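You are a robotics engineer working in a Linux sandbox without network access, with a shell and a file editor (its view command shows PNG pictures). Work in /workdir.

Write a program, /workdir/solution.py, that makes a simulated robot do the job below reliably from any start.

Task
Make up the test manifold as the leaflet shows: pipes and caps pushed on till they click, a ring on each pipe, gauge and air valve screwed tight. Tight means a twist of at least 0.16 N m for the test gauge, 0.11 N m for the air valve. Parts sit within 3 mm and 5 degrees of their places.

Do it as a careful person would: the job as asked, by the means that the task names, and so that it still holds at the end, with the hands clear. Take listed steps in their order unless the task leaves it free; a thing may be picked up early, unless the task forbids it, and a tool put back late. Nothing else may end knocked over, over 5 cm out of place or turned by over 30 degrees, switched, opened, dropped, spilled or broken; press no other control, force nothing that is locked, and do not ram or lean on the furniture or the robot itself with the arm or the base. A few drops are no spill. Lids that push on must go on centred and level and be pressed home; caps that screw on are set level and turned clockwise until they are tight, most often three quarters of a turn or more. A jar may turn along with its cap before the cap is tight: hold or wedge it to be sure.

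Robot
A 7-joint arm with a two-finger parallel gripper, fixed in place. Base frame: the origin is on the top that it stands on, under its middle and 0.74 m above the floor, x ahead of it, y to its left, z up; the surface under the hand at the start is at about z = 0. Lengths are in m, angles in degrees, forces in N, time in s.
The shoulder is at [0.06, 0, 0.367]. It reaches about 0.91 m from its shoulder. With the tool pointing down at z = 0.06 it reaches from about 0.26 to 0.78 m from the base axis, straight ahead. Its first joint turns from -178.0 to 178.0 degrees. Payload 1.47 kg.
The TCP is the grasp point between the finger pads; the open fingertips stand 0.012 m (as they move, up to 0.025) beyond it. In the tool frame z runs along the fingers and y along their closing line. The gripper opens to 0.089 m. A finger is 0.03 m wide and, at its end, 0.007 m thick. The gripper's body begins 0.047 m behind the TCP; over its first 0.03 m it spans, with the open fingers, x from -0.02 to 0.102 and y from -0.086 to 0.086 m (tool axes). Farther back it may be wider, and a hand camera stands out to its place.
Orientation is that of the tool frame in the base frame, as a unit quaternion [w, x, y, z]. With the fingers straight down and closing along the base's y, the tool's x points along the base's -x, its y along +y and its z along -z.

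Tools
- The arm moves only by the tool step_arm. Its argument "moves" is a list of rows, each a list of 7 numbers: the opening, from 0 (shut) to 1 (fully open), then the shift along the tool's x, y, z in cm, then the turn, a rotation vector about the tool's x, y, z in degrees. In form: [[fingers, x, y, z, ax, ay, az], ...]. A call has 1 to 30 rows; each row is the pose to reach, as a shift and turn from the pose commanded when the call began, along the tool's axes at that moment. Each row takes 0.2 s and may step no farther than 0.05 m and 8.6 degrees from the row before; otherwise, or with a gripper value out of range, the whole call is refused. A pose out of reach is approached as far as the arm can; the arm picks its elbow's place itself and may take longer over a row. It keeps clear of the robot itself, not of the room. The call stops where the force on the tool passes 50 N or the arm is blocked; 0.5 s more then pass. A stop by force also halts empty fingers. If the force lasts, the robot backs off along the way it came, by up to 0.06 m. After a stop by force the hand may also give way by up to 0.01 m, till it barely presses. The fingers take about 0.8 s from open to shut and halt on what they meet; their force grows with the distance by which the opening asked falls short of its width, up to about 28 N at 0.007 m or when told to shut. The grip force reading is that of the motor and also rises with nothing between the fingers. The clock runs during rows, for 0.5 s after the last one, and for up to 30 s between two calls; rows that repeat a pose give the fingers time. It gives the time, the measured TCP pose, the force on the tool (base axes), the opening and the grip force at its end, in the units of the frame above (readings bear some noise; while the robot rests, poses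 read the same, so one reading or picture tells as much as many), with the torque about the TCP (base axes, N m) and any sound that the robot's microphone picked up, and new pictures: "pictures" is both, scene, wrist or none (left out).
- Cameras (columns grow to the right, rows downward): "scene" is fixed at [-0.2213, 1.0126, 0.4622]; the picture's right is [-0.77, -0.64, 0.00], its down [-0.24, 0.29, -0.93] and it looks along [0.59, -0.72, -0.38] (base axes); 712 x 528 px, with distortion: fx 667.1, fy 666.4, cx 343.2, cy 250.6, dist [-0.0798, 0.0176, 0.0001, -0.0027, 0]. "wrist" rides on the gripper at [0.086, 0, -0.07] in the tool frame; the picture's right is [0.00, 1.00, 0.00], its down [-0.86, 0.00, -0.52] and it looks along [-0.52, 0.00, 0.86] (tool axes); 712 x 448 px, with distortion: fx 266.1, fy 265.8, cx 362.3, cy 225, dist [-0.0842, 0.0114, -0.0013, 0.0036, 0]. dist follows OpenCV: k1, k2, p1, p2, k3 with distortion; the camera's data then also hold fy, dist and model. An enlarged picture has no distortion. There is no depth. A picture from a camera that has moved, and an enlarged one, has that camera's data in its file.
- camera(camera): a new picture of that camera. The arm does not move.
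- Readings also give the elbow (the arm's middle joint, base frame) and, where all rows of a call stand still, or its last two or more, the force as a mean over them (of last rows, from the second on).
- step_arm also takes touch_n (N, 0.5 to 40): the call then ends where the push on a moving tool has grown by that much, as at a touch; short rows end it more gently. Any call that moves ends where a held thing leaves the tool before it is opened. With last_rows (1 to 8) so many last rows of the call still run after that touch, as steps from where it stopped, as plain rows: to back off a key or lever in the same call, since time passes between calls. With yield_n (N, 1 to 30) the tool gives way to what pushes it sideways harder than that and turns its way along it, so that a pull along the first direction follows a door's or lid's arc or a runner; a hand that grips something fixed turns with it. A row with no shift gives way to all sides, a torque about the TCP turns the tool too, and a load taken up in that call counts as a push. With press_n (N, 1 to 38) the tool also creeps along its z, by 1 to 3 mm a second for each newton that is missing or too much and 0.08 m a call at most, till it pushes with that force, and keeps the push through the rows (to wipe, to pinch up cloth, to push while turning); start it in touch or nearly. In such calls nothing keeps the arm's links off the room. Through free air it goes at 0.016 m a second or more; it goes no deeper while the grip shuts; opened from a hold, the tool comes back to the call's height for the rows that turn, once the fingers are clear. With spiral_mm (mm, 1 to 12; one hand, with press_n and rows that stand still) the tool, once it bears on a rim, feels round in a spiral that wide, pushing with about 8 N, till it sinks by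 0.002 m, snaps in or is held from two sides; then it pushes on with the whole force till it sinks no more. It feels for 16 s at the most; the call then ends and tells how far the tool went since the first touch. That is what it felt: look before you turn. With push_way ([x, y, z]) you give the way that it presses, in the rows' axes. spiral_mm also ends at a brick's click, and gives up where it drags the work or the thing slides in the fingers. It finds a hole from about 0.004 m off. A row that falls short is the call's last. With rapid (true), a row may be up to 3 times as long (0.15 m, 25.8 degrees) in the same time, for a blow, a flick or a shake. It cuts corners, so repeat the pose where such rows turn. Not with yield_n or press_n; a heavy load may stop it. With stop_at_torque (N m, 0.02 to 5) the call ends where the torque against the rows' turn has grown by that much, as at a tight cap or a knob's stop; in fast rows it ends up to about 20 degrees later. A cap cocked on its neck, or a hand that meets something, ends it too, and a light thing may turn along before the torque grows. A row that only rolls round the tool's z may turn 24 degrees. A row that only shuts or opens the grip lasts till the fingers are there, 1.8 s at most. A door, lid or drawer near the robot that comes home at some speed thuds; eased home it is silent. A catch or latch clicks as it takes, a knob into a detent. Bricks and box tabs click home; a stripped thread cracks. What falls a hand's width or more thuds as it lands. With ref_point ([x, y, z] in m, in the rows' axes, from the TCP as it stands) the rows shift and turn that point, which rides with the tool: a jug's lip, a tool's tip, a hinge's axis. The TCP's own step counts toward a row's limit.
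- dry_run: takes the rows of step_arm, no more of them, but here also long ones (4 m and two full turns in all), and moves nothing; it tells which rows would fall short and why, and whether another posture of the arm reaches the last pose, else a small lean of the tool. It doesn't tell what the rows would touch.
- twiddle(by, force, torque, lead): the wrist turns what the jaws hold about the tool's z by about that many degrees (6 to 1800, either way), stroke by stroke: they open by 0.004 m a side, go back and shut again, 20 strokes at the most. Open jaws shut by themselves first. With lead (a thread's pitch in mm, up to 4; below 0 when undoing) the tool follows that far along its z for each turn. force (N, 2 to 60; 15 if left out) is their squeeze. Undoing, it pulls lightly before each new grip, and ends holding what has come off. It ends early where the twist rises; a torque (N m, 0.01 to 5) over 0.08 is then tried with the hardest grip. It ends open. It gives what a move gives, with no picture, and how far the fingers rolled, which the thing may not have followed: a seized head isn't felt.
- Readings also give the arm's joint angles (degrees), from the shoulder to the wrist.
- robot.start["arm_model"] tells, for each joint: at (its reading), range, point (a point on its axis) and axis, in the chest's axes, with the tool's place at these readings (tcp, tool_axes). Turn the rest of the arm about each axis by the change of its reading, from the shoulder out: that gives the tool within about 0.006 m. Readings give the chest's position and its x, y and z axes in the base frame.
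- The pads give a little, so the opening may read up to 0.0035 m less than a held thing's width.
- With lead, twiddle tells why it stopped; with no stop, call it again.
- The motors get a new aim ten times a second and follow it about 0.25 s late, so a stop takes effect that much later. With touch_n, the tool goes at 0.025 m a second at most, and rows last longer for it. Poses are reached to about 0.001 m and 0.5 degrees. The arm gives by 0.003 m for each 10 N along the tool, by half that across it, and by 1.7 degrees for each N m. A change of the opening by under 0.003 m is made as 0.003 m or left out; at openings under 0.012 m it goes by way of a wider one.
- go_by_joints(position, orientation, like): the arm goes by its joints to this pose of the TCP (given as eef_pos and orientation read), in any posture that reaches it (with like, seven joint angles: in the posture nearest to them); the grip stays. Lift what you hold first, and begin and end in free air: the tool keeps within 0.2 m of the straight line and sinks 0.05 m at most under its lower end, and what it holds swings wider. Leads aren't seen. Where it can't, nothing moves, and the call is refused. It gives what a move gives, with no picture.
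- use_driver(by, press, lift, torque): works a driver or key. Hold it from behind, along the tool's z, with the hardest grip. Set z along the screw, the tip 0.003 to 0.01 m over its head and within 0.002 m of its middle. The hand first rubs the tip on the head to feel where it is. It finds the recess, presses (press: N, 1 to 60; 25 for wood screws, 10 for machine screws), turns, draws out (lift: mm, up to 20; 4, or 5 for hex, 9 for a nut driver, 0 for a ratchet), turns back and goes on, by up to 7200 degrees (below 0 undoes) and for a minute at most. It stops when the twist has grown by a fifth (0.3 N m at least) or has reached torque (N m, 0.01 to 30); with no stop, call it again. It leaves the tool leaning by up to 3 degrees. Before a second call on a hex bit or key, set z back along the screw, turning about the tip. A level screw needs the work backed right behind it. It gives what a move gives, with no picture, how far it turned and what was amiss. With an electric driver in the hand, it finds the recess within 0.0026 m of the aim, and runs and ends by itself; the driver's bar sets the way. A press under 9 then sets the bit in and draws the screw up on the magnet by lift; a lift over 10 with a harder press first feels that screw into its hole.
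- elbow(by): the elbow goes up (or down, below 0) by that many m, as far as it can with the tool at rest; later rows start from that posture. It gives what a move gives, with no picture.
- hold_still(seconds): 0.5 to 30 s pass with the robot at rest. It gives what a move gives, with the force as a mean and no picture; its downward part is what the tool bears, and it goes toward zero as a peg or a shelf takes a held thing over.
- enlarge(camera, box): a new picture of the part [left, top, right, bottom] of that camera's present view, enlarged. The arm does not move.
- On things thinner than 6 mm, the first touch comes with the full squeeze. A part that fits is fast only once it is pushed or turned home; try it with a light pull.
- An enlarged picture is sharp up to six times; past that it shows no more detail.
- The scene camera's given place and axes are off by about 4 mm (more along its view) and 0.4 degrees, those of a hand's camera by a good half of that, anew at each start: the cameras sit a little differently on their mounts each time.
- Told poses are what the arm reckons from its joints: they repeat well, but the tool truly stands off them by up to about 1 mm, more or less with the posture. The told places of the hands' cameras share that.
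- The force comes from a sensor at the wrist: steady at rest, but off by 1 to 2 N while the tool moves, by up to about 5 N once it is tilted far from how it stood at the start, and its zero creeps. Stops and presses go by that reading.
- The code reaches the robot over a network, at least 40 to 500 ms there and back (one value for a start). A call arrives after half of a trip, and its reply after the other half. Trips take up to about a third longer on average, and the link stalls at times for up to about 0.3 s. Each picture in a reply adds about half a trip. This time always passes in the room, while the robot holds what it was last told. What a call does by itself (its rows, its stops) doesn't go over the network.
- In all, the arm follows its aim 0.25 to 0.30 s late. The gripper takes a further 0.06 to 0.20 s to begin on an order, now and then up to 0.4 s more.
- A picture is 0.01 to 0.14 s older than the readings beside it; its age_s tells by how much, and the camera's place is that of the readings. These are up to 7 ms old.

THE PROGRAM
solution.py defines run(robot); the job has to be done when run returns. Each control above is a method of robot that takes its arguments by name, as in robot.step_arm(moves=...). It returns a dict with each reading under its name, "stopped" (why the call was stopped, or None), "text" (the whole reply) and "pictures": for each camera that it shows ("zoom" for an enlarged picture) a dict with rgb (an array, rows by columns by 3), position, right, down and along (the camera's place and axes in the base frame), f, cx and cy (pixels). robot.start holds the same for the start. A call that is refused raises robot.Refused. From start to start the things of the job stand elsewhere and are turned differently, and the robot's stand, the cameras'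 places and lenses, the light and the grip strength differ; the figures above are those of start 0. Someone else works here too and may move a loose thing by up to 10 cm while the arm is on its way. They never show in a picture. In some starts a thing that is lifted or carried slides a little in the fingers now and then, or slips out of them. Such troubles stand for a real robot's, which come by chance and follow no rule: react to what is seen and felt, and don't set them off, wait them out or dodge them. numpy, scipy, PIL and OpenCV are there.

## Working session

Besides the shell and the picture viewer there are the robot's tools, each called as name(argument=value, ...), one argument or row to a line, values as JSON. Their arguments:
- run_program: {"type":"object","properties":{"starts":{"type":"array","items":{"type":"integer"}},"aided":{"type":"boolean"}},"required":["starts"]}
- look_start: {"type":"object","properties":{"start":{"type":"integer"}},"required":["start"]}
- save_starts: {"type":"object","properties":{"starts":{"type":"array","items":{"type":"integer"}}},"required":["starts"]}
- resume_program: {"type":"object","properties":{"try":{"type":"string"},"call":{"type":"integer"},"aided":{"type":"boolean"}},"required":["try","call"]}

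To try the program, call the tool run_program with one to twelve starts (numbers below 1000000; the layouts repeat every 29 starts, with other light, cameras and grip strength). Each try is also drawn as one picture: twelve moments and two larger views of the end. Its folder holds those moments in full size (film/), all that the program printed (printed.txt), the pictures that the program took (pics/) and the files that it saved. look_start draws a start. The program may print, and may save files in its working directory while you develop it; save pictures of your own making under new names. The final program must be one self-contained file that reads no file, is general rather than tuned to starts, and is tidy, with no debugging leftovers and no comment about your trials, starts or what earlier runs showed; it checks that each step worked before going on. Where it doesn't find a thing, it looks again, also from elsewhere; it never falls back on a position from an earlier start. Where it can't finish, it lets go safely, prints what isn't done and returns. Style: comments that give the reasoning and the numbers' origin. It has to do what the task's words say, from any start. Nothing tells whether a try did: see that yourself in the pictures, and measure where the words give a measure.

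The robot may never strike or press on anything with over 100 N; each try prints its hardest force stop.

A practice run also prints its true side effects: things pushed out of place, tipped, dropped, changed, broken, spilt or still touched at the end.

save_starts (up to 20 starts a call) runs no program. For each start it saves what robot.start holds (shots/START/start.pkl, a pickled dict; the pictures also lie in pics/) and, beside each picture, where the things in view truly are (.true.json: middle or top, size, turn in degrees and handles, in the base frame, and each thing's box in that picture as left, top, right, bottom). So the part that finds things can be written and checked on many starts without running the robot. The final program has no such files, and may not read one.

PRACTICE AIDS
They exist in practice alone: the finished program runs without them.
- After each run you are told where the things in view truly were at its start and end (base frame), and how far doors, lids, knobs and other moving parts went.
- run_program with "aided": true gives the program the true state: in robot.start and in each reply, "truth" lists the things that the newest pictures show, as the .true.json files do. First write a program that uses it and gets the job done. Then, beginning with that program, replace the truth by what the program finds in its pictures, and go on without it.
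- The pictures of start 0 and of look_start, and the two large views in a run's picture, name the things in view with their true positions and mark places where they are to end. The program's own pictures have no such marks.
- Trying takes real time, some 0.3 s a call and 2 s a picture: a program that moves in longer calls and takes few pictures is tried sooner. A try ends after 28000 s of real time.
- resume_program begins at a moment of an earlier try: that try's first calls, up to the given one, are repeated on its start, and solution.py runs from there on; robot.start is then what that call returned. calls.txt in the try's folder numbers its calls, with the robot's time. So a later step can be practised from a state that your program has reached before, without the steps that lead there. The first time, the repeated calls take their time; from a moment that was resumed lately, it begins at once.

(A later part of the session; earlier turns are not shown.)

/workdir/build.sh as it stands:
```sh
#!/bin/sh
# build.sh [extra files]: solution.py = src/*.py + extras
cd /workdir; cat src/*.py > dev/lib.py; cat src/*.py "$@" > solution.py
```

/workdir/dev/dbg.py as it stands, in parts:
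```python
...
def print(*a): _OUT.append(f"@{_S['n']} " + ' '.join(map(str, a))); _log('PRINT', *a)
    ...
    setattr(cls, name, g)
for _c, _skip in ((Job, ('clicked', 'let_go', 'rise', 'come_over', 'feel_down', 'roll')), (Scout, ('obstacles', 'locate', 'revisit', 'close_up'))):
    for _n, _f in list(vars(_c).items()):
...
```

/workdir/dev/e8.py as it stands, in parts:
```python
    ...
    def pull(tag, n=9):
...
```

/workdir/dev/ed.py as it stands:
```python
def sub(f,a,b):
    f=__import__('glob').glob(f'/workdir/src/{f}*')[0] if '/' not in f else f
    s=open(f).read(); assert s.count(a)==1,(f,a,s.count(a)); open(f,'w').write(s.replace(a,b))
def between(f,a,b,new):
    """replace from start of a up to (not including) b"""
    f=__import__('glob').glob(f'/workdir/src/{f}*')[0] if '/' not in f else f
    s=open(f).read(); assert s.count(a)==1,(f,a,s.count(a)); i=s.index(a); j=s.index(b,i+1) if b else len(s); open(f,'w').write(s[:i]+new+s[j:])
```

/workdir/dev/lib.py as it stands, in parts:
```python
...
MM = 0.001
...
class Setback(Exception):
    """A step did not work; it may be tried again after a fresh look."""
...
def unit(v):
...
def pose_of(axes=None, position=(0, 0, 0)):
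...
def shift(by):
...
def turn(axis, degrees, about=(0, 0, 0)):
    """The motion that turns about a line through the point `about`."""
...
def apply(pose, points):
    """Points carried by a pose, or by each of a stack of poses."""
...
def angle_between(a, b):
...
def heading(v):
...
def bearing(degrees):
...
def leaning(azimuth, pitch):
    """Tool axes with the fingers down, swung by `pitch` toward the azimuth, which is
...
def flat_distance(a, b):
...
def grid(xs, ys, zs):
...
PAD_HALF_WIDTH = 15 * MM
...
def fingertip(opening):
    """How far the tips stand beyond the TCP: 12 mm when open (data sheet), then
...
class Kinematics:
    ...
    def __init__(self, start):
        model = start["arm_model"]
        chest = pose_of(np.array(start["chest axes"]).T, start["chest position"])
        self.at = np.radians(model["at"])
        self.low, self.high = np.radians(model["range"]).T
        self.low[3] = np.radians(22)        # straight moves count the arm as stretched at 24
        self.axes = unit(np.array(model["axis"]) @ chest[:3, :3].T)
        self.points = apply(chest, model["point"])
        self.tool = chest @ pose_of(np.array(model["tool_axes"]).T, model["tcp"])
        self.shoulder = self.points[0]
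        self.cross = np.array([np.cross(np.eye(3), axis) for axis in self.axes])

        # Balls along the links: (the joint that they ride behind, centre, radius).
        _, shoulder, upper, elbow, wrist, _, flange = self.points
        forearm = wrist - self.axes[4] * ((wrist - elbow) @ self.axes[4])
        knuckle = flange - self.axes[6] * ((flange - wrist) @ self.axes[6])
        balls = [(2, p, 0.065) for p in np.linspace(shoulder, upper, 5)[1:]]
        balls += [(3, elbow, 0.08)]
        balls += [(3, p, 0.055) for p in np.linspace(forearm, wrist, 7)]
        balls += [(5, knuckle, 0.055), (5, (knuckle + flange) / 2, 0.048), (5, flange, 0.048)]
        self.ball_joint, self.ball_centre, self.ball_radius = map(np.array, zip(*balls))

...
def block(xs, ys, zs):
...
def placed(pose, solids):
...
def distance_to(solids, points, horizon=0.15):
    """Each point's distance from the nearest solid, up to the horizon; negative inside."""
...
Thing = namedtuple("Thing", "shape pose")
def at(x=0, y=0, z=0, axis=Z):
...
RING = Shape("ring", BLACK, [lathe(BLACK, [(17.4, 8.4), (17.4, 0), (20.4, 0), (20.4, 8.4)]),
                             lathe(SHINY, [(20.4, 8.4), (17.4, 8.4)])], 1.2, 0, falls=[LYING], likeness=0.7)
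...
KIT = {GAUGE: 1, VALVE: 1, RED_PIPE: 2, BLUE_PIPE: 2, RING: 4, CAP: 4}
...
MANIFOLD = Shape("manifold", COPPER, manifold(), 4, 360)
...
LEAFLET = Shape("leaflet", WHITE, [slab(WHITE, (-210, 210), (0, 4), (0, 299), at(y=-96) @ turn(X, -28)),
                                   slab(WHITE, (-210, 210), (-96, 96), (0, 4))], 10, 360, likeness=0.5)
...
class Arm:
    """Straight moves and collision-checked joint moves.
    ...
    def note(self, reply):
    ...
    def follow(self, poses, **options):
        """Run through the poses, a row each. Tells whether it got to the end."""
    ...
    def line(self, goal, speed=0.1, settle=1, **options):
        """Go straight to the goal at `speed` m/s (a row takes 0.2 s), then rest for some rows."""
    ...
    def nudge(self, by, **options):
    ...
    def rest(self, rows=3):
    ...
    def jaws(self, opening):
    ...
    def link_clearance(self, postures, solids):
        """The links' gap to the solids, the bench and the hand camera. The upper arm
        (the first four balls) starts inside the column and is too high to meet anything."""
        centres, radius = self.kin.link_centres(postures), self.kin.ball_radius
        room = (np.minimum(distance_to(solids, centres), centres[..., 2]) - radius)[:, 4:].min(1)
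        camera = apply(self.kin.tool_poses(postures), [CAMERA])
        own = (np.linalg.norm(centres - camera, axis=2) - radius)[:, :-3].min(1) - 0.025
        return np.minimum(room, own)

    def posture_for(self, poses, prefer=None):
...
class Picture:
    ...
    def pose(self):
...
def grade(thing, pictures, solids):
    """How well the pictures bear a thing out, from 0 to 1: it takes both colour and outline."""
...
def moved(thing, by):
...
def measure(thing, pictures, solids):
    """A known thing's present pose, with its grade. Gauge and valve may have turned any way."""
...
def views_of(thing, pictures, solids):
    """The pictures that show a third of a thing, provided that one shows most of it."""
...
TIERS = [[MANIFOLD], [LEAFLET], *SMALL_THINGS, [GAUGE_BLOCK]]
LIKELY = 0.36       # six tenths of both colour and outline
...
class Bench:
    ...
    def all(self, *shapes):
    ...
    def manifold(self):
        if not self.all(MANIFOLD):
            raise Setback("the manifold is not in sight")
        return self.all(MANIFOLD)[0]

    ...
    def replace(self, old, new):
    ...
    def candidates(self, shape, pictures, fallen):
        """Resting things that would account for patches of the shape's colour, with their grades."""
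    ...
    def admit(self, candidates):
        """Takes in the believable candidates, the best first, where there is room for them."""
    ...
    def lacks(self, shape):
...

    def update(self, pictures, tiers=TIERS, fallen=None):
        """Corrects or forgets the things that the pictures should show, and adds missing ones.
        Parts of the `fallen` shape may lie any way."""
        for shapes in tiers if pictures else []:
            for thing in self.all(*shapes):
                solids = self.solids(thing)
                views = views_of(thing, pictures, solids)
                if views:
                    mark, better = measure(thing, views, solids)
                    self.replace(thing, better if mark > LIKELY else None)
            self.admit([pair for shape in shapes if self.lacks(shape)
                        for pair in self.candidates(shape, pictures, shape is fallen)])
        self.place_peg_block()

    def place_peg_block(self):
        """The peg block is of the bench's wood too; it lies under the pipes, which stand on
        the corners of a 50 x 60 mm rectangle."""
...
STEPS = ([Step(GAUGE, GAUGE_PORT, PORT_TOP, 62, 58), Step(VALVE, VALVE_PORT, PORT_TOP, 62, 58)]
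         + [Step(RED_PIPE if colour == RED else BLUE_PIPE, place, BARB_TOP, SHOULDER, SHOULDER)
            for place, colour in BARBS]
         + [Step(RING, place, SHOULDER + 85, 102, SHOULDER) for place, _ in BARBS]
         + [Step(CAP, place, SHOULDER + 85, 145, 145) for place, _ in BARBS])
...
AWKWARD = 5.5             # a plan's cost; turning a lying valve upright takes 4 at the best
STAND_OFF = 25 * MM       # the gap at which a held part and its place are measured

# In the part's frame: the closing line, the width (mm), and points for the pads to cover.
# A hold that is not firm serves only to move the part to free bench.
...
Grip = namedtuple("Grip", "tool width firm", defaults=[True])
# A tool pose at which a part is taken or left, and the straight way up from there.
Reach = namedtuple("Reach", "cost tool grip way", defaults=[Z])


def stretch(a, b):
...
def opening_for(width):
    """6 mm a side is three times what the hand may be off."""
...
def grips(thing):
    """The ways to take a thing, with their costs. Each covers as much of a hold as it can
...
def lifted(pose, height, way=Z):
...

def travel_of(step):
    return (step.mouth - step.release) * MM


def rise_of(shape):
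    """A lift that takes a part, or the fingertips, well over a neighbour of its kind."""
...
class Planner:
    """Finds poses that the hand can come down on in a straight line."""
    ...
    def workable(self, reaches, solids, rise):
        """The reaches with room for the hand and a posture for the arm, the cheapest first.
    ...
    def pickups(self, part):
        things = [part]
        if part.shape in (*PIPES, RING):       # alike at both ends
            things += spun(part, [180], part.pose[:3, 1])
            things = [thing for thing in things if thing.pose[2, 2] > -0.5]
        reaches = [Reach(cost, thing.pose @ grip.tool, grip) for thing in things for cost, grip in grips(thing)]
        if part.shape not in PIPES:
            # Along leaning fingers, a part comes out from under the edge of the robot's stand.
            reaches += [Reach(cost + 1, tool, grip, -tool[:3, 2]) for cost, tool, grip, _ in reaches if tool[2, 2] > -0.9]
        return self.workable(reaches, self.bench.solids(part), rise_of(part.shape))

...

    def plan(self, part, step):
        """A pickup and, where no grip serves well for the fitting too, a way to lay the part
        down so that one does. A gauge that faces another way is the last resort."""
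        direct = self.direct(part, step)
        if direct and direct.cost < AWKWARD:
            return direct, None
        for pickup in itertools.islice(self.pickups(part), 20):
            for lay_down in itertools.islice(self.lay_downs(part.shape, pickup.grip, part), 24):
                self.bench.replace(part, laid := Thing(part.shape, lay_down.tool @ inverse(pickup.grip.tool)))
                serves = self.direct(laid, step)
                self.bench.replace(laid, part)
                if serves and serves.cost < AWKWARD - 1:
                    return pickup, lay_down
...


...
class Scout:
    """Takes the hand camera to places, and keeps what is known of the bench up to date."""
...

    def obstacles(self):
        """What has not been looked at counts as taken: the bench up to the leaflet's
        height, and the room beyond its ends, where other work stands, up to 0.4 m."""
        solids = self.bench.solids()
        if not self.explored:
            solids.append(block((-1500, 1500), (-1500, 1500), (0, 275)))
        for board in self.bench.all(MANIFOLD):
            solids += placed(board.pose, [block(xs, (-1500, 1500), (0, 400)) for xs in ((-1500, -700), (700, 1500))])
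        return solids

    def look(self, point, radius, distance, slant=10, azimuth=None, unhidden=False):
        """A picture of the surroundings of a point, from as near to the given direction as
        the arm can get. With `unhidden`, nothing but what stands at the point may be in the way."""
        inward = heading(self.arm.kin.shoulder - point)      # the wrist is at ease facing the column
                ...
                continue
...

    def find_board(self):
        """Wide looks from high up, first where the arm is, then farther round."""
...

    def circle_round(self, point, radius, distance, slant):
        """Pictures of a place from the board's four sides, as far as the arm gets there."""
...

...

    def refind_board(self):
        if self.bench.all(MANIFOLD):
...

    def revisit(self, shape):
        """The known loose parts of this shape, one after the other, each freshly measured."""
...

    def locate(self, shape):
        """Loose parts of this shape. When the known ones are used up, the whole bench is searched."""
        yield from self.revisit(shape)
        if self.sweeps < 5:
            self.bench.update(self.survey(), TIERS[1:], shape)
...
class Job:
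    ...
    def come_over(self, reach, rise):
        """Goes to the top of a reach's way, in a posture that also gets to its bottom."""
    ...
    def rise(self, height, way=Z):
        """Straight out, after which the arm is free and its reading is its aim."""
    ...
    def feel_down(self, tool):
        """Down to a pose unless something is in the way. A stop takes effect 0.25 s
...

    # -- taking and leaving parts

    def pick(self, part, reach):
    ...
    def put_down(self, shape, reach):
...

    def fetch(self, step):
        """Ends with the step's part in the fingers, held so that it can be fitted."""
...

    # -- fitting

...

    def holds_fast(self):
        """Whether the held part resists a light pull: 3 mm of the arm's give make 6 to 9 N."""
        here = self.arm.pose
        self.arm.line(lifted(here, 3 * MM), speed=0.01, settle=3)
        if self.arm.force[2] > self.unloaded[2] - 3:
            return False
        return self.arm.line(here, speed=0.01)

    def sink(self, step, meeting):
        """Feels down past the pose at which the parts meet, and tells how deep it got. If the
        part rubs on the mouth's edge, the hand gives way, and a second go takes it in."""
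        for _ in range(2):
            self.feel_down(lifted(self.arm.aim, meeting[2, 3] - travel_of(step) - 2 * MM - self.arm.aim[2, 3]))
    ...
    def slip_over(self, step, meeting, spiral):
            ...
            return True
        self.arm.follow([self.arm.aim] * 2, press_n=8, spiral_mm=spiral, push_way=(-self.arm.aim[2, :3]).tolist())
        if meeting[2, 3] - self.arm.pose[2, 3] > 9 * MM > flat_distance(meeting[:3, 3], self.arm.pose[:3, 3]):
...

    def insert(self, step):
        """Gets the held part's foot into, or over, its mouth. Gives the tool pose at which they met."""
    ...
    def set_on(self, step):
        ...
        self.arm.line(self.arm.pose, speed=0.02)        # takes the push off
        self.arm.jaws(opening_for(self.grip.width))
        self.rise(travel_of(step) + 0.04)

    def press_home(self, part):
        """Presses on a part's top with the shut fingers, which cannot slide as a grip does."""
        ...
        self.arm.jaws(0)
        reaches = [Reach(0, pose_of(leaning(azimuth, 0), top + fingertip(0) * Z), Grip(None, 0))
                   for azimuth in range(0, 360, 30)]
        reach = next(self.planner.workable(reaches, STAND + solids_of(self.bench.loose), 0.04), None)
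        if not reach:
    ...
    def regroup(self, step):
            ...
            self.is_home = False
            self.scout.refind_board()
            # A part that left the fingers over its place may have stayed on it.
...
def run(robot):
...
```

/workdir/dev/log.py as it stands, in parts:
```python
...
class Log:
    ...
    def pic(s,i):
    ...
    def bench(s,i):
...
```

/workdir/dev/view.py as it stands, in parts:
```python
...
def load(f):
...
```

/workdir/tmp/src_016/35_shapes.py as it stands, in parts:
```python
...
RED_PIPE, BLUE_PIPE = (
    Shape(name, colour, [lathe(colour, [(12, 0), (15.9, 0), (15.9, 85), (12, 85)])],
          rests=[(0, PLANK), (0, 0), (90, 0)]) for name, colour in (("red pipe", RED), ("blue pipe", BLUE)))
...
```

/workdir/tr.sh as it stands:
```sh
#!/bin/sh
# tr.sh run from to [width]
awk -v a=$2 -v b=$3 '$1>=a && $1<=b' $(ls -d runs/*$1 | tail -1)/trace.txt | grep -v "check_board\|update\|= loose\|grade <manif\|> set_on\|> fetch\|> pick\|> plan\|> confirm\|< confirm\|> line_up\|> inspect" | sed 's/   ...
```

```bash
cd /workdir && export OMP_NUM_THREADS=1; cat > dev/bm.py <<'E'
"""bm.py run..: when the board moved"""
import pickle,sys,glob,numpy as np
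for r in sys.argv[1:]:
    for d in sorted(glob.glob(f'/workdir/runs/{r}*')):
        last=None;o=[]
        for p in pickle.load(open(d+'/log.pkl','rb')):
            for n,P in p['loose']:
                if n.startswith('manif'):
                    c=P[:2,3]*1000
                    if last and p['n']>40 and np.hypot(*(c-last[1]))>3: o.append(f"{last[0]}-{p['n']}:{(c-last[1]).round()}")
                    last=(p['n'],c)
        print(d[-7:],*o)
E
python dev/bm.py 023; for s in 48 52; do grep -B9 "! pick a joint\|! insert a joint" runs/023_start$s/trace.txt | grep "J\[\|! " | grep -B1 "! " | grep -v "^--" | sed 's/  */ /g' | cut -c1-90; done
```

```text
start48
start49
start50
start51
start52 609-612:[-12. -19.]
start53 559-562:[-5. -5.] 615-632:[-4. -3.]
start54
start55
start56 637-717:[-60. -34.]
start57
 480 1038.8 . J[-42 -12 77 166 39 22 60] [308.5 119.9 110.1] F [-0.8 -0.3 0.2] Tz -0.01 w 
 480 1038.8 ! pick a joint move was refused: it found no way there; nothing moved
 555 1211.7 . J[-42 -13 77 165 40 23 33] [310.3 120. 111.6] F [-0.6 -0.3 0.4] Tz 0.0 w 32.
 555 1211.7 ! pick a joint move was refused: it found no way there; nothing moved
 433 886.9 . J[ 24 30 62 102 77 142 -86] [ 4.1 323.9 644.1] F [ 0.9 -0.2 -0.8] Tz -0.12 w 
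 433 886.9 ! pick a joint move was refused: it found no way there; nothing moved
 509 1034.1 . J[ 2 -1 60 161 104 62 69] [ 71.9 385.2 205.1] F [ 0.1 0.2 -0.4] Tz 0.02 w 32
 509 1034.1 ! pick a joint move was refused: it found no way there; nothing moved
 710 1417.7 . J[-61 -32 66 165 56 32 37] [360.3 -42.9 163.1] F [1.6 0.6 0.2] Tz -0.02 w 36
 710 1417.7 ! pick a joint move was refused: it found no way there; nothing moved
 831 1614.8 . J[-61 -31 65 166 56 32 36] [359.2 -42.9 161.9] F [ 1.8 -0.5 -0.5] Tz 0.0 w 3
 831 1614.8 ! pick a joint move was refused: it found no way there; nothing moved
```

```bash
cd /workdir && ./tr.sh 023_start52 591 613 150 | grep -v "sink \[\|line_up\|slip_over \[\|sight_in"; echo; ./tr.sh 023_start53 548 562 120 | grep " \. "| cut -c1-120 | tail -13
```

```text
591 . 2r [ 0.14 -0.01 -0. ] [308.6 98.4 219.4] F [ 1.8 0.3 -0.1] Tz 0.0 w 20.3 
592 . pic 95 [245, 195, 482, 344]
592 INHAND ring true-prior [0.2 1. 0.5] true-fit [-0.1 1.8 0.4] tilt 0 fit 0 pic 95
593 . 2r [ 0.14 0.02 -0.14] [309.2 99.5 219.4] F [ 1.3 0.4 -0.2] Tz 0.0 w 20.3 
594 . 30r [0.14 4.76 0. ] {'touch_n': 4} [309. 99.9 192.7] F [ 1.4 0.5 -0.9] Tz 0.0 w 20.3 STOP  19: touch 
595 . 30r [ 0.14 4.7 -0. ] {'touch_n': 4} [309.4 100. 192.4] F [ 1.2 0.6 -0.1] Tz 0.0 w 20.3 STOP  3: touch 
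595 < sink 0.001
596 . 2r [ 0.14 0. -0. ] {'press_n': 8, 'spiral_mm': 4} [308.8 98.8 185.2] F [0. 0. 6.4] Tz 0.0 w 20.3 STOP  2: it sank and bears again, or is held fr
597 . 2r [ 0.14 -0.3 -0. ] [308.6 98.6 185.3] F [ 4. 2.5 -7.6] Tz -0.03 w 20.3 
597 < slip_over False
598 . 4r [ 0.14 -3.36 -0. ] [307.3 97.6 221.6] F [ 2.1 -0.3 -15.4] Tz 0.0 w 20.6 
599 . pic 96 [232, 0, 612, 239]
599 ! insert the ring does not go on
599 ! set_on the ring does not go on
599 PRINT ring: the ring does not go on
599 > regroup [ring (70, -40)]
599 > clear_hand ring
600 . 2r [ 0.14 -1. -0. ] [309.5 98.5 232. ] F [ 1.5 0.3 -0.7] Tz 0.0 w 20.3 
600 > put_down ring (0.012 P[129.3 448.4 27. ]z[-0. -0. -1.]x-0 G20 [ 0. 0. 1000.])
601 . J[ 80 22 1 132 -1 26 82] [128.7 448.6 97.1] F [ 1.4 0.3 -0.5] Tz 0.0 w 20.3 
602 . 2r [0.14 0. 0. ] [129. 448.3 97.2] F [ 1.4 0.4 -0.5] Tz 0.0 w 20.3 
603 . 4r [ 0.14 5.5 -0. ] {'touch_n': 5} [129.5 448.7 42. ] F [ 1.7 0.5 -0.2] Tz -0.01 w 20.3 
604 . 12r [ 0.14 1.7 -0. ] {'touch_n': 4} [129.4 448.1 30.7] F [1.7 0.8 0. ] Tz 0.0 w 20.3 STOP  9: touch 
605 . 2r [ 0.36 -0. 0. ] [129.4 448.1 30.7] F [ 1.6 0.8 -0.1] Tz 0.0 w 32.5 
606 . 7r [ 0.36 -7. 0. ] [129. 448. 100.9] F [ 1.8 0.5 -0.2] Tz 0.0 w 32.5 
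606 > refind_board
606 > look [348.7 168.3 0. ] 0.250 0.450
607 . J[ 29 -31 1 140 0 69 0] [345.9 165.6 369. ] F [ 1.8 0.8 -0.5] Tz -0.01 w 32.5 
608 . 2r [ 0.36 -0. -0. ] [346. 166.1 368.7] F [ 1.8 0.7 -0.6] Tz 0.0 w 32.5 
609 . pic 97 [154, 0, 573, 264]
609 > look [296.1 79.8 128.2] 0.070 0.220 45 -161.368
610 . J[ 23 -2 -4 129 0 86 0] [338.8 93.7 269.4] F [ 1.5 0.5 -0.2] Tz -0.01 w 32.5 
611 . 2r [0.36 0. 0. ] [338.7 93.7 269.4] F [ 1.6 0.5 -0.5] Tz -0.01 w 32.5 
612 . pic 98 [254, 51, 472, 188]
613 . pic 99 [29, 0, 504, 299]
613 grade <ring [295.6 79.2 78.1] tilt0.0 yaw-90.4> 0.14
613 > look [296.1 79.8 128.2] 0.070 0.220 45 -61.368

550 . 30r [0.14 1.24 0. ] {'touch_n': 4} [ 481.1 -210.1 169.1] F [ 0.4 0.1 -1.1] Tz 0.03 w 20.3 STOP  19: touch 
551 . 2r [0.14 0. 0. ] {'press_n': 8, 'spiral_mm': 4} [ 474.6 -216.3 102.4] F [0.9 0.6 4.6] Tz 0.08 w 20.3 
552 . 2r [ 0.14 -0.01 -0. ] {'touch_n': 4} [ 474.6 -216.3 102.4] F [-1.3 2.4 10.2] Tz 0.1 w 20.3 
553 . 2r [ 0.14 0.01 -0.02] [ 474.6 -216.3 102.4] F [-1.2 2.4 10.4] Tz 0.1 w 20.3 
554 . 2r [0.36 0. 0. ] [ 474.6 -216.3 102.4] F [-0. 0.4 -0.8] Tz -0.02 w 32.5 
555 . 10r [ 0.36 -2.63 0. ] [ 475.1 -215.5 202.9] F [ 0.2 0.1 -1.3] Tz 0.03 w 32.5 
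556 . J[-24 46 -1 59 0 107 0] [ 540.6 -223.7 270.5] F [ 0.2 0.7 -0.1] Tz 0.1 w 32.5 
557 . 2r [ 0.36 -0. -0. ] [ 540.5 -223.6 270.2] F [ 0.4 0.9 -0.2] Tz 0.13 w 32.5 
558 . pic 89 [252, 49, 473, 188]
559 . pic 90 [176, 0, 486, 195]
560 . J[-38 48 -1 67 0 76 0] [ 549.3 -379.7 189. ] F [ 0.3 0.7 -0.5] Tz 0.03 w 32.5 
561 . 2r [ 0.36 -0.01 0. ] [ 549.3 -379.6 190.4] F [ 0.3 0.7 -0.5] Tz 0.03 w 32.5 
562 . pic 91 [228, 36, 499, 207]
```

```bash
cd /workdir; cat > dev/e10.py <<'E'


def run(robot):
    np.set_printoptions(suppress=True, linewidth=200)
    arm = Arm.__new__(Arm); arm.robot = robot; arm.load = None; arm.clicked = False
    arm.note(robot.start); arm.aim = arm.pose; arm.opening = 0.0124; here = arm.pose[:2, 3]
    def show(t):
        print(t, (arm.pose[:3, 3] * 1000).round(1), arm.force.round(1), round(arm.width * 1000, 1))
    def truth():
        r = robot.camera(camera='wrist')
        print([(t['name'][:9], t['centre'], t['tilt']) for t in r['truth'] if np.hypot(*(t['centre'][:2] - here)) < .03 and 'ring' in t['name']])
    truth()
    arm.nudge(3 * MM * Z); arm.aim = arm.pose; show('off'); truth()
    arm.jaws(0.0324); show('open'); truth(); arm.rest(5); truth()
    arm.nudge(0.05 * Z); show('up'); truth()
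    print(' ' * 3000)
E
./build.sh dev/e10.py; grep -n "spiral" runs/018_start11/trace.txt | cut -c1-130
```

```text
711: 413  848.3    . 2r [0.14 0.   0.  ] {'press_n': 8, 'spiral_mm': 4} [ 383.6 -165.4  188.4] F [0.1 0.5 7.5] Tz -0.02 w 20.0 STO
728: 419  864.2    . 2r [0.14 0.   0.  ] {'press_n': 8, 'spiral_mm': 6} [ 382.1 -164.5  188.2] F [-1.8  1.4  7.8] Tz -0.01 w 20.0 
745: 425  882.6    . 2r [ 0.14  0.   -0.  ] {'press_n': 8, 'spiral_mm': 8} [ 378.2 -170.1  188. ] F [-2.   1.4  8. ] Tz -0.01 w 20
837: 474  988.2    . 2r [0.14 0.   0.  ] {'press_n': 8, 'spiral_mm': 4} [ 377.9 -163.1  120.3] F [-0.8 -0.   6.5] Tz -0.15 w 20.0 
895: 499 1042.8    . 2r [ 0.14  0.   -0.  ] {'press_n': 8, 'spiral_mm': 4} [419.3 -12.1 120.6] F [-0.5  0.3  3. ] Tz 0.01 w 20.0 S
1121: 628 1291.6    . 2r [0.14 0.   0.  ] {'press_n': 8, 'spiral_mm': 4} [356.2 -72.3 186.7] F [-1.9  0.6  5.7] Tz 0.02 w 20.0 STO
1138: 634 1310.2    . 2r [ 0.14  0.   -0.  ] {'press_n': 8, 'spiral_mm': 6} [356.  -69.5 182.4] F [-2.   0.4  8.6] Tz -0.03 w 20.0
1199: 663 1366.9    . 2r [0.19 0.   0.  ] {'press_n': 8, 'spiral_mm': 4} [440.7 -97.6 176.5] F [1.6 0.4 6.3] Tz -0.1 w 24.5 STOP s
1257: 689 1412.0    . 2r [0.19 0.   0.  ] {'press_n': 8, 'spiral_mm': 4} [ 376.2 -159.1  173.4] F [-0.8  1.1  5. ] Tz 0.02 w 24.5 
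1320: 720 1466.1    . 2r [ 0.19  0.   -0.  ] {'press_n': 8, 'spiral_mm': 4} [420.6  -8.1 173.7] F [-1.2  0.4  4.8] Tz 0.01 w 24.8 
1384: 752 1522.9    . 2r [ 0.19  0.   -0.  ] {'press_n': 8, 'spiral_mm': 4} [353.3 -69.9 173.2] F [-0.6  1.4  7. ] Tz 0.0 w 24.5 S
```

resume_program(
  try="023_start52",
  call=596,
  aided=true,
)

```text
start 52: the program ran to its end; ended at 1227 s after 9 calls; force stops 1, the hardest at 50 N; side effects: none; picture: runs/024_start52/film.png
truly, at the start (base frame, m): black crimp ring middle [0.193, 0.47, 0.004], turned -151.0 degrees; black crimp ring middle [0.493, 0.558, 0.004], turned -18.0 degrees; black crimp ring middle [0.175, 0.048, 0.004], turned -89.0 degrees; black crimp ring middle [0.481, 0.178, 0.004], turned -57.0 degrees; blue pipe stub middle [0.303, 0.432, 0.061], turned -91.0 degrees; blue pipe stub middle [0.362, 0.381, 0.061], turned -91.0 degrees; red pipe stub middle [0.302, 0.382, 0.061], turned -91.0 degrees; red pipe stub middle [0.363, 0.431, 0.061], turned -91.0 degrees; push-fit cap middle [0.124, 0.25, 0.014], turned -102.0 degrees; push-fit cap middle [0.294, -0.036, 0.014], turned -53.0 degrees; push-fit cap middle [0.233, 0.168, 0.014], turned 179.0 degrees; push-fit cap middle [0.476, 0.082, 0.014], turned -156.0 degrees; test gauge middle [0.472, 0.273, 0.012], turned -37.0 degrees; air valve middle [0.368, -0.213, 0.009], turned -57.0 degrees; manifold board middle [0.35, 0.17, 0.041], turned -90.0 degrees; peg block middle [0.333, 0.406, 0.017], turned -91.0 degrees
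truly, at the end (base frame, m): black crimp ring middle [0.309, 0.19, 0.086], turned -73.0 degrees; black crimp ring middle [0.389, 0.145, 0.086], turned -80.0 degrees; black crimp ring middle [0.309, 0.1, 0.086], turned 2.0 degrees; black crimp ring middle [0.389, 0.055, 0.086], turned -2.0 degrees; blue pipe stub middle [0.309, 0.19, 0.125], turned 90.0 degrees; blue pipe stub middle [0.309, 0.1, 0.125], turned 151.0 degrees; red pipe stub middle [0.389, 0.145, 0.125], turned 90.0 degrees; red pipe stub middle [0.389, 0.055, 0.125], turned 90.0 degrees; push-fit cap middle [0.124, 0.25, 0.014], turned -102.0 degrees; push-fit cap middle [0.294, -0.036, 0.014], turned -53.0 degrees; push-fit cap middle [0.233, 0.168, 0.014], turned 179.0 degrees; push-fit cap middle [0.476, 0.082, 0.014], turned -156.0 degrees; test gauge middle [0.389, 0.235, 0.097], turned -90.0 degrees; air valve middle [0.309, 0.28, 0.083], turned 79.0 degrees; manifold board middle [0.349, 0.17, 0.041], turned -90.0 degrees; gauge block middle [0.42, -0.11, 0.01], turned -90.0 degrees
```

```bash
cd /workdir && head -c 900 runs/024_start52/printed.txt | sed 's/  */ /g'; tail -9 runs/024_start52/calls.txt
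```

```text
[('black cri', [0.309, 0.1, 0.099], 0)]
off [308. 98.8 123.2] [ 1.4 0.5 -0.6] 20.3
[('black cri', [0.309, 0.1, 0.102], 0)]
open [308.1 98.8 123.2] [ 1.4 0.5 -0.6] 32.5
[('black cri', [0.309, 0.1, 0.086], 0)]
[('black cri', [0.309, 0.1, 0.086], 0)]
up [307.8 98.6 173.1] [ 1.2 0.6 -0.6] 32.5
[('black cri', [0.309, 0.1, 0.086], 0)]
 597 1221.3 s camera
598 1222.4 s step_arm
599 1222.4 s camera
600 1223.9 s step_arm
601 1223.9 s camera
602 1225.6 s step_arm
603 1225.6 s camera
604 1227.1 s step_arm
605 1227.1 s camera
```

```bash
cd /workdir; python - <<'E'
import re,glob,numpy as np
Q=[]
for f in glob.glob('runs/0*/trace.txt'):
    Q+=[list(map(int,m.split())) for m in re.findall(r'J\[([-\d ]+)\]',open(f).read())]
Q=np.array(Q)
for a in range(-135,135,15):
    m=(Q[:,2]>=a)&(Q[:,2]<a+15)
    if m.any(): q=Q[m];o=np.argsort(-q[:,3])[:4];print(a,m.sum(),[(int(x[3]),int(x[1])) for x in q[o]])
print(np.sort(Q[:,5])[-12:])
E
sed -n '/^class Shape/,/^Thing/p' src/35_shapes.py | head -60; grep -n "^RED_PIPE\|^def pipe\|^RING\|^CAP\|^LEAFLET\|^VALVE\|^GAUGE " -A3 src/35_shapes.py | cut -c1-160
```

```text
-120 2 [(151, 40), (135, 48)]
-105 8 [(167, -14), (154, 41), (154, 41), (144, -18)]
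-90 20 [(168, -14), (167, -11), (162, -29), (160, 12)]
-75 21 [(168, -41), (167, -36), (161, 4), (154, 5)]
-60 164 [(172, -6), (169, -41), (166, -42), (166, -54)]
-45 186 [(169, -26), (168, -55), (167, -48), (167, -45)]
-30 184 [(166, 14), (166, 14), (166, 14), (166, -2)]
-15 1702 [(172, -8), (172, -3), (171, -7), (171, -3)]
0 3078 [(172, -8), (172, -7), (172, -8), (172, -6)]
15 207 [(172, -4), (172, -10), (169, -21), (167, -39)]
30 181 [(169, -10), (168, -54), (167, -47), (166, -32)]
45 181 [(170, -8), (169, -26), (166, -34), (166, -37)]
60 50 [(166, -31), (165, -32), (164, -13), (164, -13)]
75 21 [(166, -12), (165, 16), (165, -13), (156, 9)]
90 6 [(163, 12), (157, 52), (156, -25), (147, -24)]
105 3 [(151, 53), (132, 31), (132, 33)]
120 2 [(142, 25), (106, 48)]
[131 132 133 133 135 142 142 143 143 150 160 161]
class Shape:
    """Pieces, as samples along their edges and spots on their faces.

    `colour` is what gives the thing away, `fold` the least turn about z after which it
    looks the same (0: any), `rests` lists how it may be laid out, `falls` how else it may
    land, and `likeness` is how well the real thing matches at best.
    """

    def __init__(self, name, colour, pieces, spacing=2, fold=0, rests=(UPRIGHT,), falls=(), likeness=1):
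        self.name, self.colour, self.pieces, self.likeness = name, colour, pieces, likeness
        self.spacing, self.fold, self.rests, self.falls = spacing * MM, fold, rests, falls
        self.solids = [piece.solid for piece in pieces]
        self.corners = np.vstack([piece.corners.reshape(-1, 3) for piece in pieces])
        self.middle = (self.corners.min(0) + self.corners.max(0)) / 2
        self.radius = np.linalg.norm(self.corners - self.middle, axis=1).max()
        self.width = max(2 * piece.solid.half[:2].min() for piece in pieces if piece.colour == colour)
        edges, facets = [], []
        for index, (colour, corners, _) in enumerate(pieces):
            beside = np.roll(corners, -1, 1)
            areas = np.cross(beside[1:] - corners[:-1], corners[1:] - beside[:-1])
            normals = np.pad(unit(areas), ((1, 1), (0, 0), (0, 0)))
            label = np.full(corners.shape, (index, colour, 0))
            edges += [np.stack(columns, 2).reshape(-1, 5, 3) for columns in (
                (corners, beside, normals[:-1], normals[1:], label),
                (corners[:-1], corners[1:], normals[1:-1], np.roll(normals[1:-1], 1, 1), label[1:]))]
            facets.append(np.stack((corners[:-1], beside[:-1], corners[1:], beside[1:], areas,
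                                    label[1:]), 2).reshape(-1, 6, 3))

        edges = np.vstack(edges)
        lengths = np.linalg.norm(edges[:, 1] - edges[:, 0], axis=1)
        counts = np.ceil(lengths / self.spacing - 1e-6).astype(int)
        along = np.concatenate([(np.arange(n) + 0.5) / n for n in counts])[:, None]
        start, end, left, right, label = np.swapaxes(edges.repeat(counts, 0), 0, 1)
        self.edge_points, self.edge_ways = start + along * (end - start), unit(end - start)
        self.edge_sides, self.edge_labels = np.array([left, right]), label[:, :2].astype(int)
        self.edge_sharp = (left * right).sum(1) < np.cos(np.radians(28))

        facets = np.vstack(facets)
        areas = np.cumsum(np.linalg.norm(facets[:, 4], axis=1))
        u, v, w = qmc.Halton(3, scramble=False).random(int(areas[-1] / (2 * self.spacing) ** 2)).T
        a, b, c, d, area, label = np.swapaxes(facets[np.searchsorted(areas, u * areas[-1])], 0, 1)
        v, w = v[:, None], w[:, None]
        self.spots = (1 - w) * (a + v * (b - a)) + w * (c + v * (d - c))
        self.spot_normals, self.spot_labels = unit(area), label[:, :2].astype(int)
        self.heart = self.spots[self.spot_labels[:, 1] == self.colour].mean(0)


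def centre_of(thing):
    return apply(thing.pose, thing.shape.middle)


def solids_of(things):
    return [solid for shape, pose in things for solid in placed(pose, shape.solids)]


# Every part has its origin at the end that goes on first, and z along its axis.
PLANK = 18      # the thickness of the board and of both blocks
THREAD = lathe(BRASS, [(0, 0), (11.2, 0), (12.3, 1), (12.3, 12)])
GAUGE = Shape("test gauge", BLACK, [
    THREAD, slab(BRASS, (-6.9, 6.9), (-6.9, 6.9), (12, 28)),
92:GAUGE = Shape("test gauge", BLACK, [
93-    THREAD, slab(BRASS, (-6.9, 6.9), (-6.9, 6.9), (12, 28)),
94-    lathe(BLACK, [(0, -12), (49.6, -12), (51.8, -11), (51.8, 12), (46, 12)], at(z=52, axis=-Y), 36),
95-    lathe(PLAIN, [(46, 12), (0, 12)], at(z=52, axis=-Y), 36)], 2, 360,
--
97:VALVE = Shape("air valve", BRASS, [
98-    THREAD, rod(BRASS, 20.7, 12, 25.8, sides=6), lathe(BRASS, [(7, 25.8), (7, 38)]),
99-    lathe(BLACK, [(0, 38), (9.6, 38), (9.6, 48), (8, 49), (0, 49)])], 1.5, 60, [LYING, UPRIGHT])
100-PIPES = RED_PIPE, BLUE_PIPE = [
--
104:RING = Shape("ring", BLACK, [lathe(BLACK, [(17.4, 8.4), (17.4, 0), (20.4, 0), (20.4, 8.4)]),
105-                             lathe(SHINY, [(20.4, 8.4), (17.4, 8.4)])], 1.2, 0, falls=[LYING], likeness=0.7)
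106:CAP = Shape("cap", BRASS, [lathe(BRASS, [(21, 3.3), (24.5, 3.3), (24.5, 23), (20.4, 27), (0, 27)]),
107-                           lathe(PLAIN, [(0, 0), (21, 0), (21, 3.3)])], 1.5, 0, [UPRIGHT, LYING], [turn(X, 180)])
108-THREADED = GAUGE, VALVE
109-KIT = {GAUGE: 1, VALVE: 1, RED_PIPE: 2, BLUE_PIPE: 2, RING: 4, CAP: 4}
--
147:LEAFLET = Shape("leaflet", WHITE, [slab(WHITE, (-210, 210), (0, 4), (0, 299), at(y=-96) @ turn(X, -28)),
148-                                   slab(WHITE, (-210, 210), (-96, 96), (0, 4))], 10, 360, likeness=0.5)
149-GAUGE_BLOCK = Shape("gauge block", BLACK, [slab(PLAIN, (-70, 70), (-35, 35), (0, PLANK))] + [
150-    lathe(BLACK, [(13.5, PLANK), (0, PLANK)], at(x)) for x in (-35, 45)], 2, 360)
```

```bash
cd /workdir && export OMP_NUM_THREADS=1 OPENBLAS_NUM_THREADS=1 && PYTHONPATH=dev python - <<'E'
from ed import *
# --- self-collision limits
sub('20', """        self.low[3] = np.radians(22)        # straight moves count the arm as stretched at 24
""", """        self.low[3] = np.radians(22)        # straight moves count the arm as stretched at 24
        self.high[5] = np.radians(140)      # bent farther, the hand may meet the forearm
""")
sub('40', """        return np.minimum(room, own)
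""", """        # With the upper arm twisted, the 0.4 m forearm cannot fold up all the way.
        fold = 0.4 * (np.radians((50, 167)) - np.abs(postures[:, 2:4])).max(1)
        return np.min([room, own, fold], axis=0)
""")
sub('40', "gap to the solids, the bench and the hand camera. The upper arm", "gap to the solids, the bench and the robot itself. The upper arm")

# --- never forget large things
between('60', "    def update(self, pictures", "        self.place_peg_block()", '''    def update(self, pictures, tiers=TIERS, fallen=None):
        """Corrects the things that the pictures should show, forgets parts that are gone, and
        adds missing things. Parts of the `fallen` shape may lie any way."""
        for shapes in tiers if pictures else []:
            known = self.all(*shapes)
            for thing in known:
                solids = self.solids(thing)
                views = views_of(thing, pictures, solids)
                if views:
                    mark, better = measure(thing, views, solids)
                    self.replace(thing, better if mark > LIKELY else None)
            self.admit([pair for shape in shapes if self.lacks(shape)
                        for pair in self.candidates(shape, pictures, shape is fallen)])
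            # Other things count as standing where they stood until they are seen elsewhere.
            self.loose += [thing for thing in known if thing.shape not in KIT and self.lacks(thing.shape)]
''')
sub('60', """        if not self.all(MANIFOLD):
            raise Setback("the manifold is not in sight")
        return self.all(MANIFOLD)[0]""", """        return self.all(MANIFOLD)[0]""")
between('80', "    def obstacles(self):", "    def look(self", '''    def obstacles(self):
        """What has not been looked at counts as taken: the bench up to the leaflet's height,
        its back until the leaflet is found, and the room beyond its ends, where other work stands."""
        solids = self.bench.solids()
        if not self.explored:
            solids.append(block((-1500, 1500), (-1500, 1500), (0, 275)))
        for board in self.bench.all(MANIFOLD):
            solids += placed(board.pose, [block(xs, (-1500, 1500), (0, 400)) for xs in ((-1500, -700), (700, 1500))])
            if not self.bench.all(LEAFLET):
                solids += placed(board.pose, [block((-700, 700), (170, 1500), (0, 275))])
        return solids

''')
between('80', "    def find_board(self):", "    def circle_round", '''    def sees_board(self, point, radius, distance):
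        """Tells whether a look at this place has found the board, or measured it anew."""
        before = self.bench.all(MANIFOLD)
        with contextlib.suppress(Setback):
            self.bench.update([self.look(point, radius, distance)], [[MANIFOLD]])
        return any(all(board is not old for old in before) for board in self.bench.all(MANIFOLD))

    def find_board(self):
        """A look at where the board was. Then wide looks from high up, ever farther round."""
        foot = self.arm.kin.shoulder * (1, 1, 0)
        here = heading(self.arm.pose[:3, 3] - foot)
        looks = [(board.pose[:3, 3], 0.25, 0.45) for board in self.bench.all(MANIFOLD)]
        looks += [(foot + 0.5 * bearing(here + by), 0.5, 0.56) for by in (0, 45, -45, 90, -90, 135, -135)]
        if not any(self.sees_board(*look) for look in looks):
            raise Setback("the manifold is not in sight")

''')
between('80', "    def refind_board(self):", "    def revisit", "")
sub('90', "self.scout.refind_board()", "self.scout.find_board()")
sub('80', """        \"\"\"Loose parts of this shape. When the known ones are used up, the whole bench is searched.\"\"\"
        yield from self.revisit(shape)
        if self.sweeps < 5:""", """        \"\"\"Loose parts of this shape: the known ones, then those that a search of the whole bench adds.\"\"\"
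        yield from self.revisit(shape)
        if self.bench.lacks(shape) and self.sweeps < 5:""")

# --- leaving a skewed grip, raking
sub('70', '''def travel_of(step):''', '''def way_out(tool):
    """Upward, but along the pads: the lower one of a slanted pair would hook the part."""
    return unit(Z - tool[2, 1] * tool[:3, 1])


def bearing_on(point, axes):
    """The tool pose at which the lowest spot of the shut fingertips is at a point."""
    tips = grid((-PAD_HALF_WIDTH, PAD_HALF_WIDTH), (-7 * MM, 7 * MM), [fingertip(0)]) @ axes.T
    return pose_of(axes, point - tips[tips[:, 2] < tips[:, 2].min() + MM / 2].mean(0))


def travel_of(step):''')
sub('70', """        reaches = [Reach(cost, thing.pose @ grip.tool, grip) for thing in things for cost, grip in grips(thing)]
""", """        reaches = [Reach(cost, thing.pose @ grip.tool, grip, way_out(thing.pose @ grip.tool))
                   for thing in things for cost, grip in grips(thing)]
""")
sub('70', """Reach = namedtuple("Reach", "cost tool grip way", defaults=[Z])
""", """Reach = namedtuple("Reach", "cost tool grip way", defaults=[Z])
SHUT = Grip(None, 0)
""")
sub('70', '''    def plan(self, part, step):''', '''    def rakes(self, part):
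        """For a low part that lies too close to something to be gripped: the reaches at which the
        shut fingers bear on its top, each with a stroke that draws it toward free bench."""
        solids, spots = self.bench.solids(part), apply(part.pose, part.shape.spots[:200])
        top = np.r_[apply(part.pose, part.shape.heart)[:2], spots[:, 2].max()]
        reaches = [Reach(slant / 20, bearing_on(top, leaning(azimuth, slant) @ turn(Z, spin)[:3, :3]), SHUT)
                   for azimuth in range(0, 360, 30) for slant in (0, 20, 40) for spin in range(0, 360, 45 if slant else 360)]

        def gaps(shifts):
            return distance_to(solids, spots + shifts[:, None], 0.07).min(1)

        # Room counts at the heights of the fingertips, the pads and the knuckles.
        strokes = sorted((RAKE_STROKE * bearing(azimuth) for azimuth in range(0, 360, 15)),
                         key=lambda stroke: -gaps(stroke + grid([0], [0], (5, 30, 60)) * MM).sum())
        for stroke in strokes if np.ptp(spots[:, 2]) < 30 * MM else []:
            path = np.linspace(0 * stroke, stroke, 6)
            on_the_way = gaps(path + 2 * MM * Z)
            if on_the_way.min() > min(on_the_way[0], MM) - MM:
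                swept = [solid for by in path for solid in placed(shift(-by), solids)]
                yield from ((reach, stroke) for reach in self.workable(reaches, swept, rise_of(part.shape)))

    def plan(self, part, step):''')
sub('70', "STAND_OFF = 25 * MM       # the gap at which a held part and its place are measured\n",
 "STAND_OFF = 25 * MM       # the gap at which a held part and its place are measured\nRAKE_STROKE = 35 * MM     # a part that rolls goes half as far, and then leaves the fingertips\n")
between('90', "    def fetch(self, step):", "    # -- fitting", '''    def rake(self, shape):
        """Draws a hemmed-in part out by friction, under a push just above the force reading's error."""
        for part in self.bench.all(shape):
            for reach, stroke in self.planner.rakes(part):
                self.planner.failed.append(reach.tool)      # if the part stays, it is tried another way
                self.arm.jaws(0)
                self.come_over(reach, rise_of(shape))
                if self.arm.line(lifted(reach.tool, 6 * MM), touch_n=4):
                    self.feel_down(lifted(reach.tool, -6 * MM))
                    self.arm.nudge(stroke, speed=0.01, press_n=4, push_way=self.downward())
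                return self.rise(rise_of(shape))
        raise Setback(f"no {shape.name} is found that the hand can take")

    def fetch(self, step):
        """Ends with the step's part in the fingers, held so that it can be fitted."""
        for _ in range(4):
            for part in self.scout.locate(step.shape):
                pickup, lay_down = self.planner.plan(part, step)
                if pickup:
                    self.pick(part, pickup)
                    if not lay_down:
                        return
                    self.put_down(step.shape, lay_down)
                    break
            else:
                self.rake(step.shape)
        raise Setback(f"the {step.shape.name} does not come to lie so that it can be fitted")

''')
sub('90', '''    # -- taking and leaving parts
''', '''    def downward(self):
        """The vertical in the tool's axes."""
        return (-self.arm.aim[2, :3]).tolist()

    # -- taking and leaving parts
''')
between('90', "    def holds_fast(self):", "    def sink", '''    def holds_fast(self):
        """Whether the held part resists a light pull. Each step adds 3 to 5 N; 15 N would lift the board."""
        level = self.arm.pose[2, 3]
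        for _ in range(8):
            self.arm.nudge(1.5 * MM * Z, speed=0.01, settle=3)
            if self.arm.force[2] < self.unloaded[2] - 3.5:
                return self.arm.nudge(-2 * MM * Z, speed=0.01)
            if self.arm.pose[2, 3] > level + 2 * MM:
                break
        return False

''')
between('90', "        self.arm.follow([self.arm.aim] * 2, press_n=8", "    def insert", '''        self.arm.follow([self.arm.aim] * 2, press_n=8, spiral_mm=spiral, push_way=self.downward())
        if meeting[2, 3] - self.arm.pose[2, 3] > 9 * MM > flat_distance(meeting[:3, 3], self.arm.pose[:3, 3]):
            self.sink(step, meeting)
            return True
        return self.holds_fast()

''')
sub('90', """        self.arm.jaws(opening_for(self.grip.width))
        self.rise(travel_of(step) + 0.04)
""", """        self.arm.jaws(opening_for(self.grip.width))
        self.rise(0.025, way_out(self.arm.pose))
        self.rise(travel_of(step) + 0.02)
""")
sub('90', """        reaches = [Reach(0, pose_of(leaning(azimuth, 0), top + fingertip(0) * Z), Grip(None, 0))
                   for azimuth in range(0, 360, 30)]
""", """        reaches = [Reach(0, bearing_on(top, leaning(azimuth, 0)), SHUT) for azimuth in range(0, 360, 30)]
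""")
E
sed -i "s/'feel_down', 'roll'/'feel_down', 'roll', 'downward'/" dev/dbg.py
./build.sh dev/dbg.py
cat > tmp/r1.py <<'E'
import sys; sys.path.insert(0,'dev')
from log import *
import time
np.set_printoptions(suppress=True,linewidth=200)
for r,i,sh in (('023_start56',44,RED_PIPE),('023_start57',94,RING)):
    L=Log(r);p=L.pic(i);B=L.bench(i);A=L.arm
    S=Scout.__new__(Scout);S.bench=B;S.explored=True;A.obstacles=S.obstacles;A.posture=L.P[i]['posture'];A.pose=L.P[i]['tool']
    P=Planner(A,B);part=B.all(sh)[0];t=time.time();re,st=next(P.rakes(part));print(round(time.time()-t,1),re.cost,re.tool.round(2)[:3],st.round(3))
    step=[s for s in STEPS if s not in B.fitted][0]
    for f in (.3,.5,1):
        B.replace(part,n:=moved(part,shift(st*f)));t=time.time();pk,ld=P.plan(n,step);B.replace(n,part);print(f,pk and round(pk.cost,2),ld and ld.cost,round(time.time()-t,1))
E
timeout 500 python tmp/r1.py
```

```text
1.5 1.0005896542578692 [[-0.22  0.93  0.3   0.49]
 [ 0.94  0.28 -0.17  0.31]
 [-0.24  0.24 -0.94  0.04]] [-0.025  0.025  0.   ]
0.3 None None 0.3
0.5 None None 0.3
1 3.29 None 1.4
2.7 1.4159157851479627 [[-0.71 -0.71 -0.    0.23]
 [-0.66  0.66 -0.34  0.2 ]
 [ 0.24 -0.24 -0.94  0.03]] [-0.025 -0.025  0.   ]
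0.3 None None 4.5
0.5 None None 4.3
1 None None 4.0
```

```bash
cd /workdir && export OMP_NUM_THREADS=1 OPENBLAS_NUM_THREADS=1 && cat > tmp/r2.py <<'E'
import sys; sys.path.insert(0,'dev')
from log import *
import time
np.set_printoptions(suppress=True,linewidth=200)
L=Log('023_start57')
for i in (66,67,76,77,78,94):
    print(i,L.P[i]['n'],[((t.pose[:3,3]*1000).round(1).tolist(),round(angle_between(t.pose[:3,2],Z))) for t in L.bench(i).all(RING) if t.pose[1,3]<.3])
i=94;p=L.pic(i);B=L.bench(i);A=L.arm
S=Scout.__new__(Scout);S.bench=B;S.explored=True;A.obstacles=S.obstacles;A.posture=L.P[i]['posture'];A.pose=L.P[i]['tool']
P=Planner(A,B);part=B.all(RING)[0];step=[s for s in STEPS if s not in B.fitted][0]
B.replace(part,n:=Thing(RING,at(238,208,0)));pk,ld=P.plan(n,step);print(pk and (pk.cost,pk.tool.round(2)),ld)
B.replace(n,None);pics=[L.pic(j) for j in range(63,67)]
for m,t in B.candidates(RING,pics,True): print(round(m,2),(t.pose[:3,3]*1000).round(1),round(angle_between(t.pose[:3,2],Z)))
print('true',grade(n,views_of(n,pics,B.solids()),B.solids()),[round(grade(n,[q],B.solids()),2) for q in pics])
E
timeout 500 python tmp/r2.py
```

```text
66 427 []
67 430 [([238.3, 207.9, 6.2], 178)]
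76 476 [([238.3, 207.9, 6.2], 178)]
77 479 [([238.3, 207.9, 6.2], 178)]
78 482 [([237.9, 207.4, 6.2], 178)]
94 532 [([237.9, 207.5, 6.2], 178)]
(np.float64(3.621484305650196), array([[ 0.5 ,  0.87,  0.  ,  0.24],
       [ 0.87, -0.5 ,  0.  ,  0.21],
       [ 0.  ,  0.  , -1.  ,  0.03],
       [ 0.  ,  0.  ,  0.  ,  1.  ]])) None
0.05 [364.6 101.9  28.2] 90
0.04 [261.9 236.1  10.2] 90
0.06 [292.3 266.   28.2] 90
0.51 [238.5 207.6  -0. ] 0
0.09 [240.6 208.5  10.2] 90
0.03 [262.9  72.8  10.2] 90
0.04 [262.5 178.6  10.2] 90
0.04 [262.3 195.7  10.2] 90
0.06 [287.2 196.2  28.2] 90
0.06 [286.1 198.   28.2] 90
0.09 [296.   83.6  18. ] 0
0.07 [292.1  86.1  28.2] 90
0.11 [365.3 277.8  28.2] 90
0.51 [238.3 207.8  -0. ] 0
0.17 [239.1 206.   10.2] 90
0.13 [265.7  66.5  10.2] 90
0.04 [266.5 236.9  10.2] 90
0.04 [173.9 -53.6  10.2] 90
0.06 [292.7  85.2  28.2] 90
0.51 [238.5 207.5  -0. ] 0
0.17 [240.1 206.3  10.2] 90
0.06 [257.3  62.1  10.2] 90
0.04 [260.7 235.2  10.2] 90
0.11 [373.  222.7  28.2] 90
0.01 [291.1  75.3  28.2] 90
0.04 [262.2 161.9  10.2] 90
0.04 [262.7 122.5  10.2] 90
0.04 [294.9 259.8  28.2] 90
0.01 [373.2 113.9  18. ] 0
0.05 [370.5 112.7  28.2] 90
0.51 [238.4 207.7  -0. ] 0
0.11 [239.3 209.   10.2] 90
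0.09 [369.5 148.8  28.2] 90
0.07 [370.1  87.7  28.2] 90
0.11 [322.3 274.   28.2] 90
0.57 [238.3 207.9   6.2] 178
true 0.49342016360875807 [np.float64(0.44), np.float64(0.54), np.float64(0.25), np.float64(0.81)]
```

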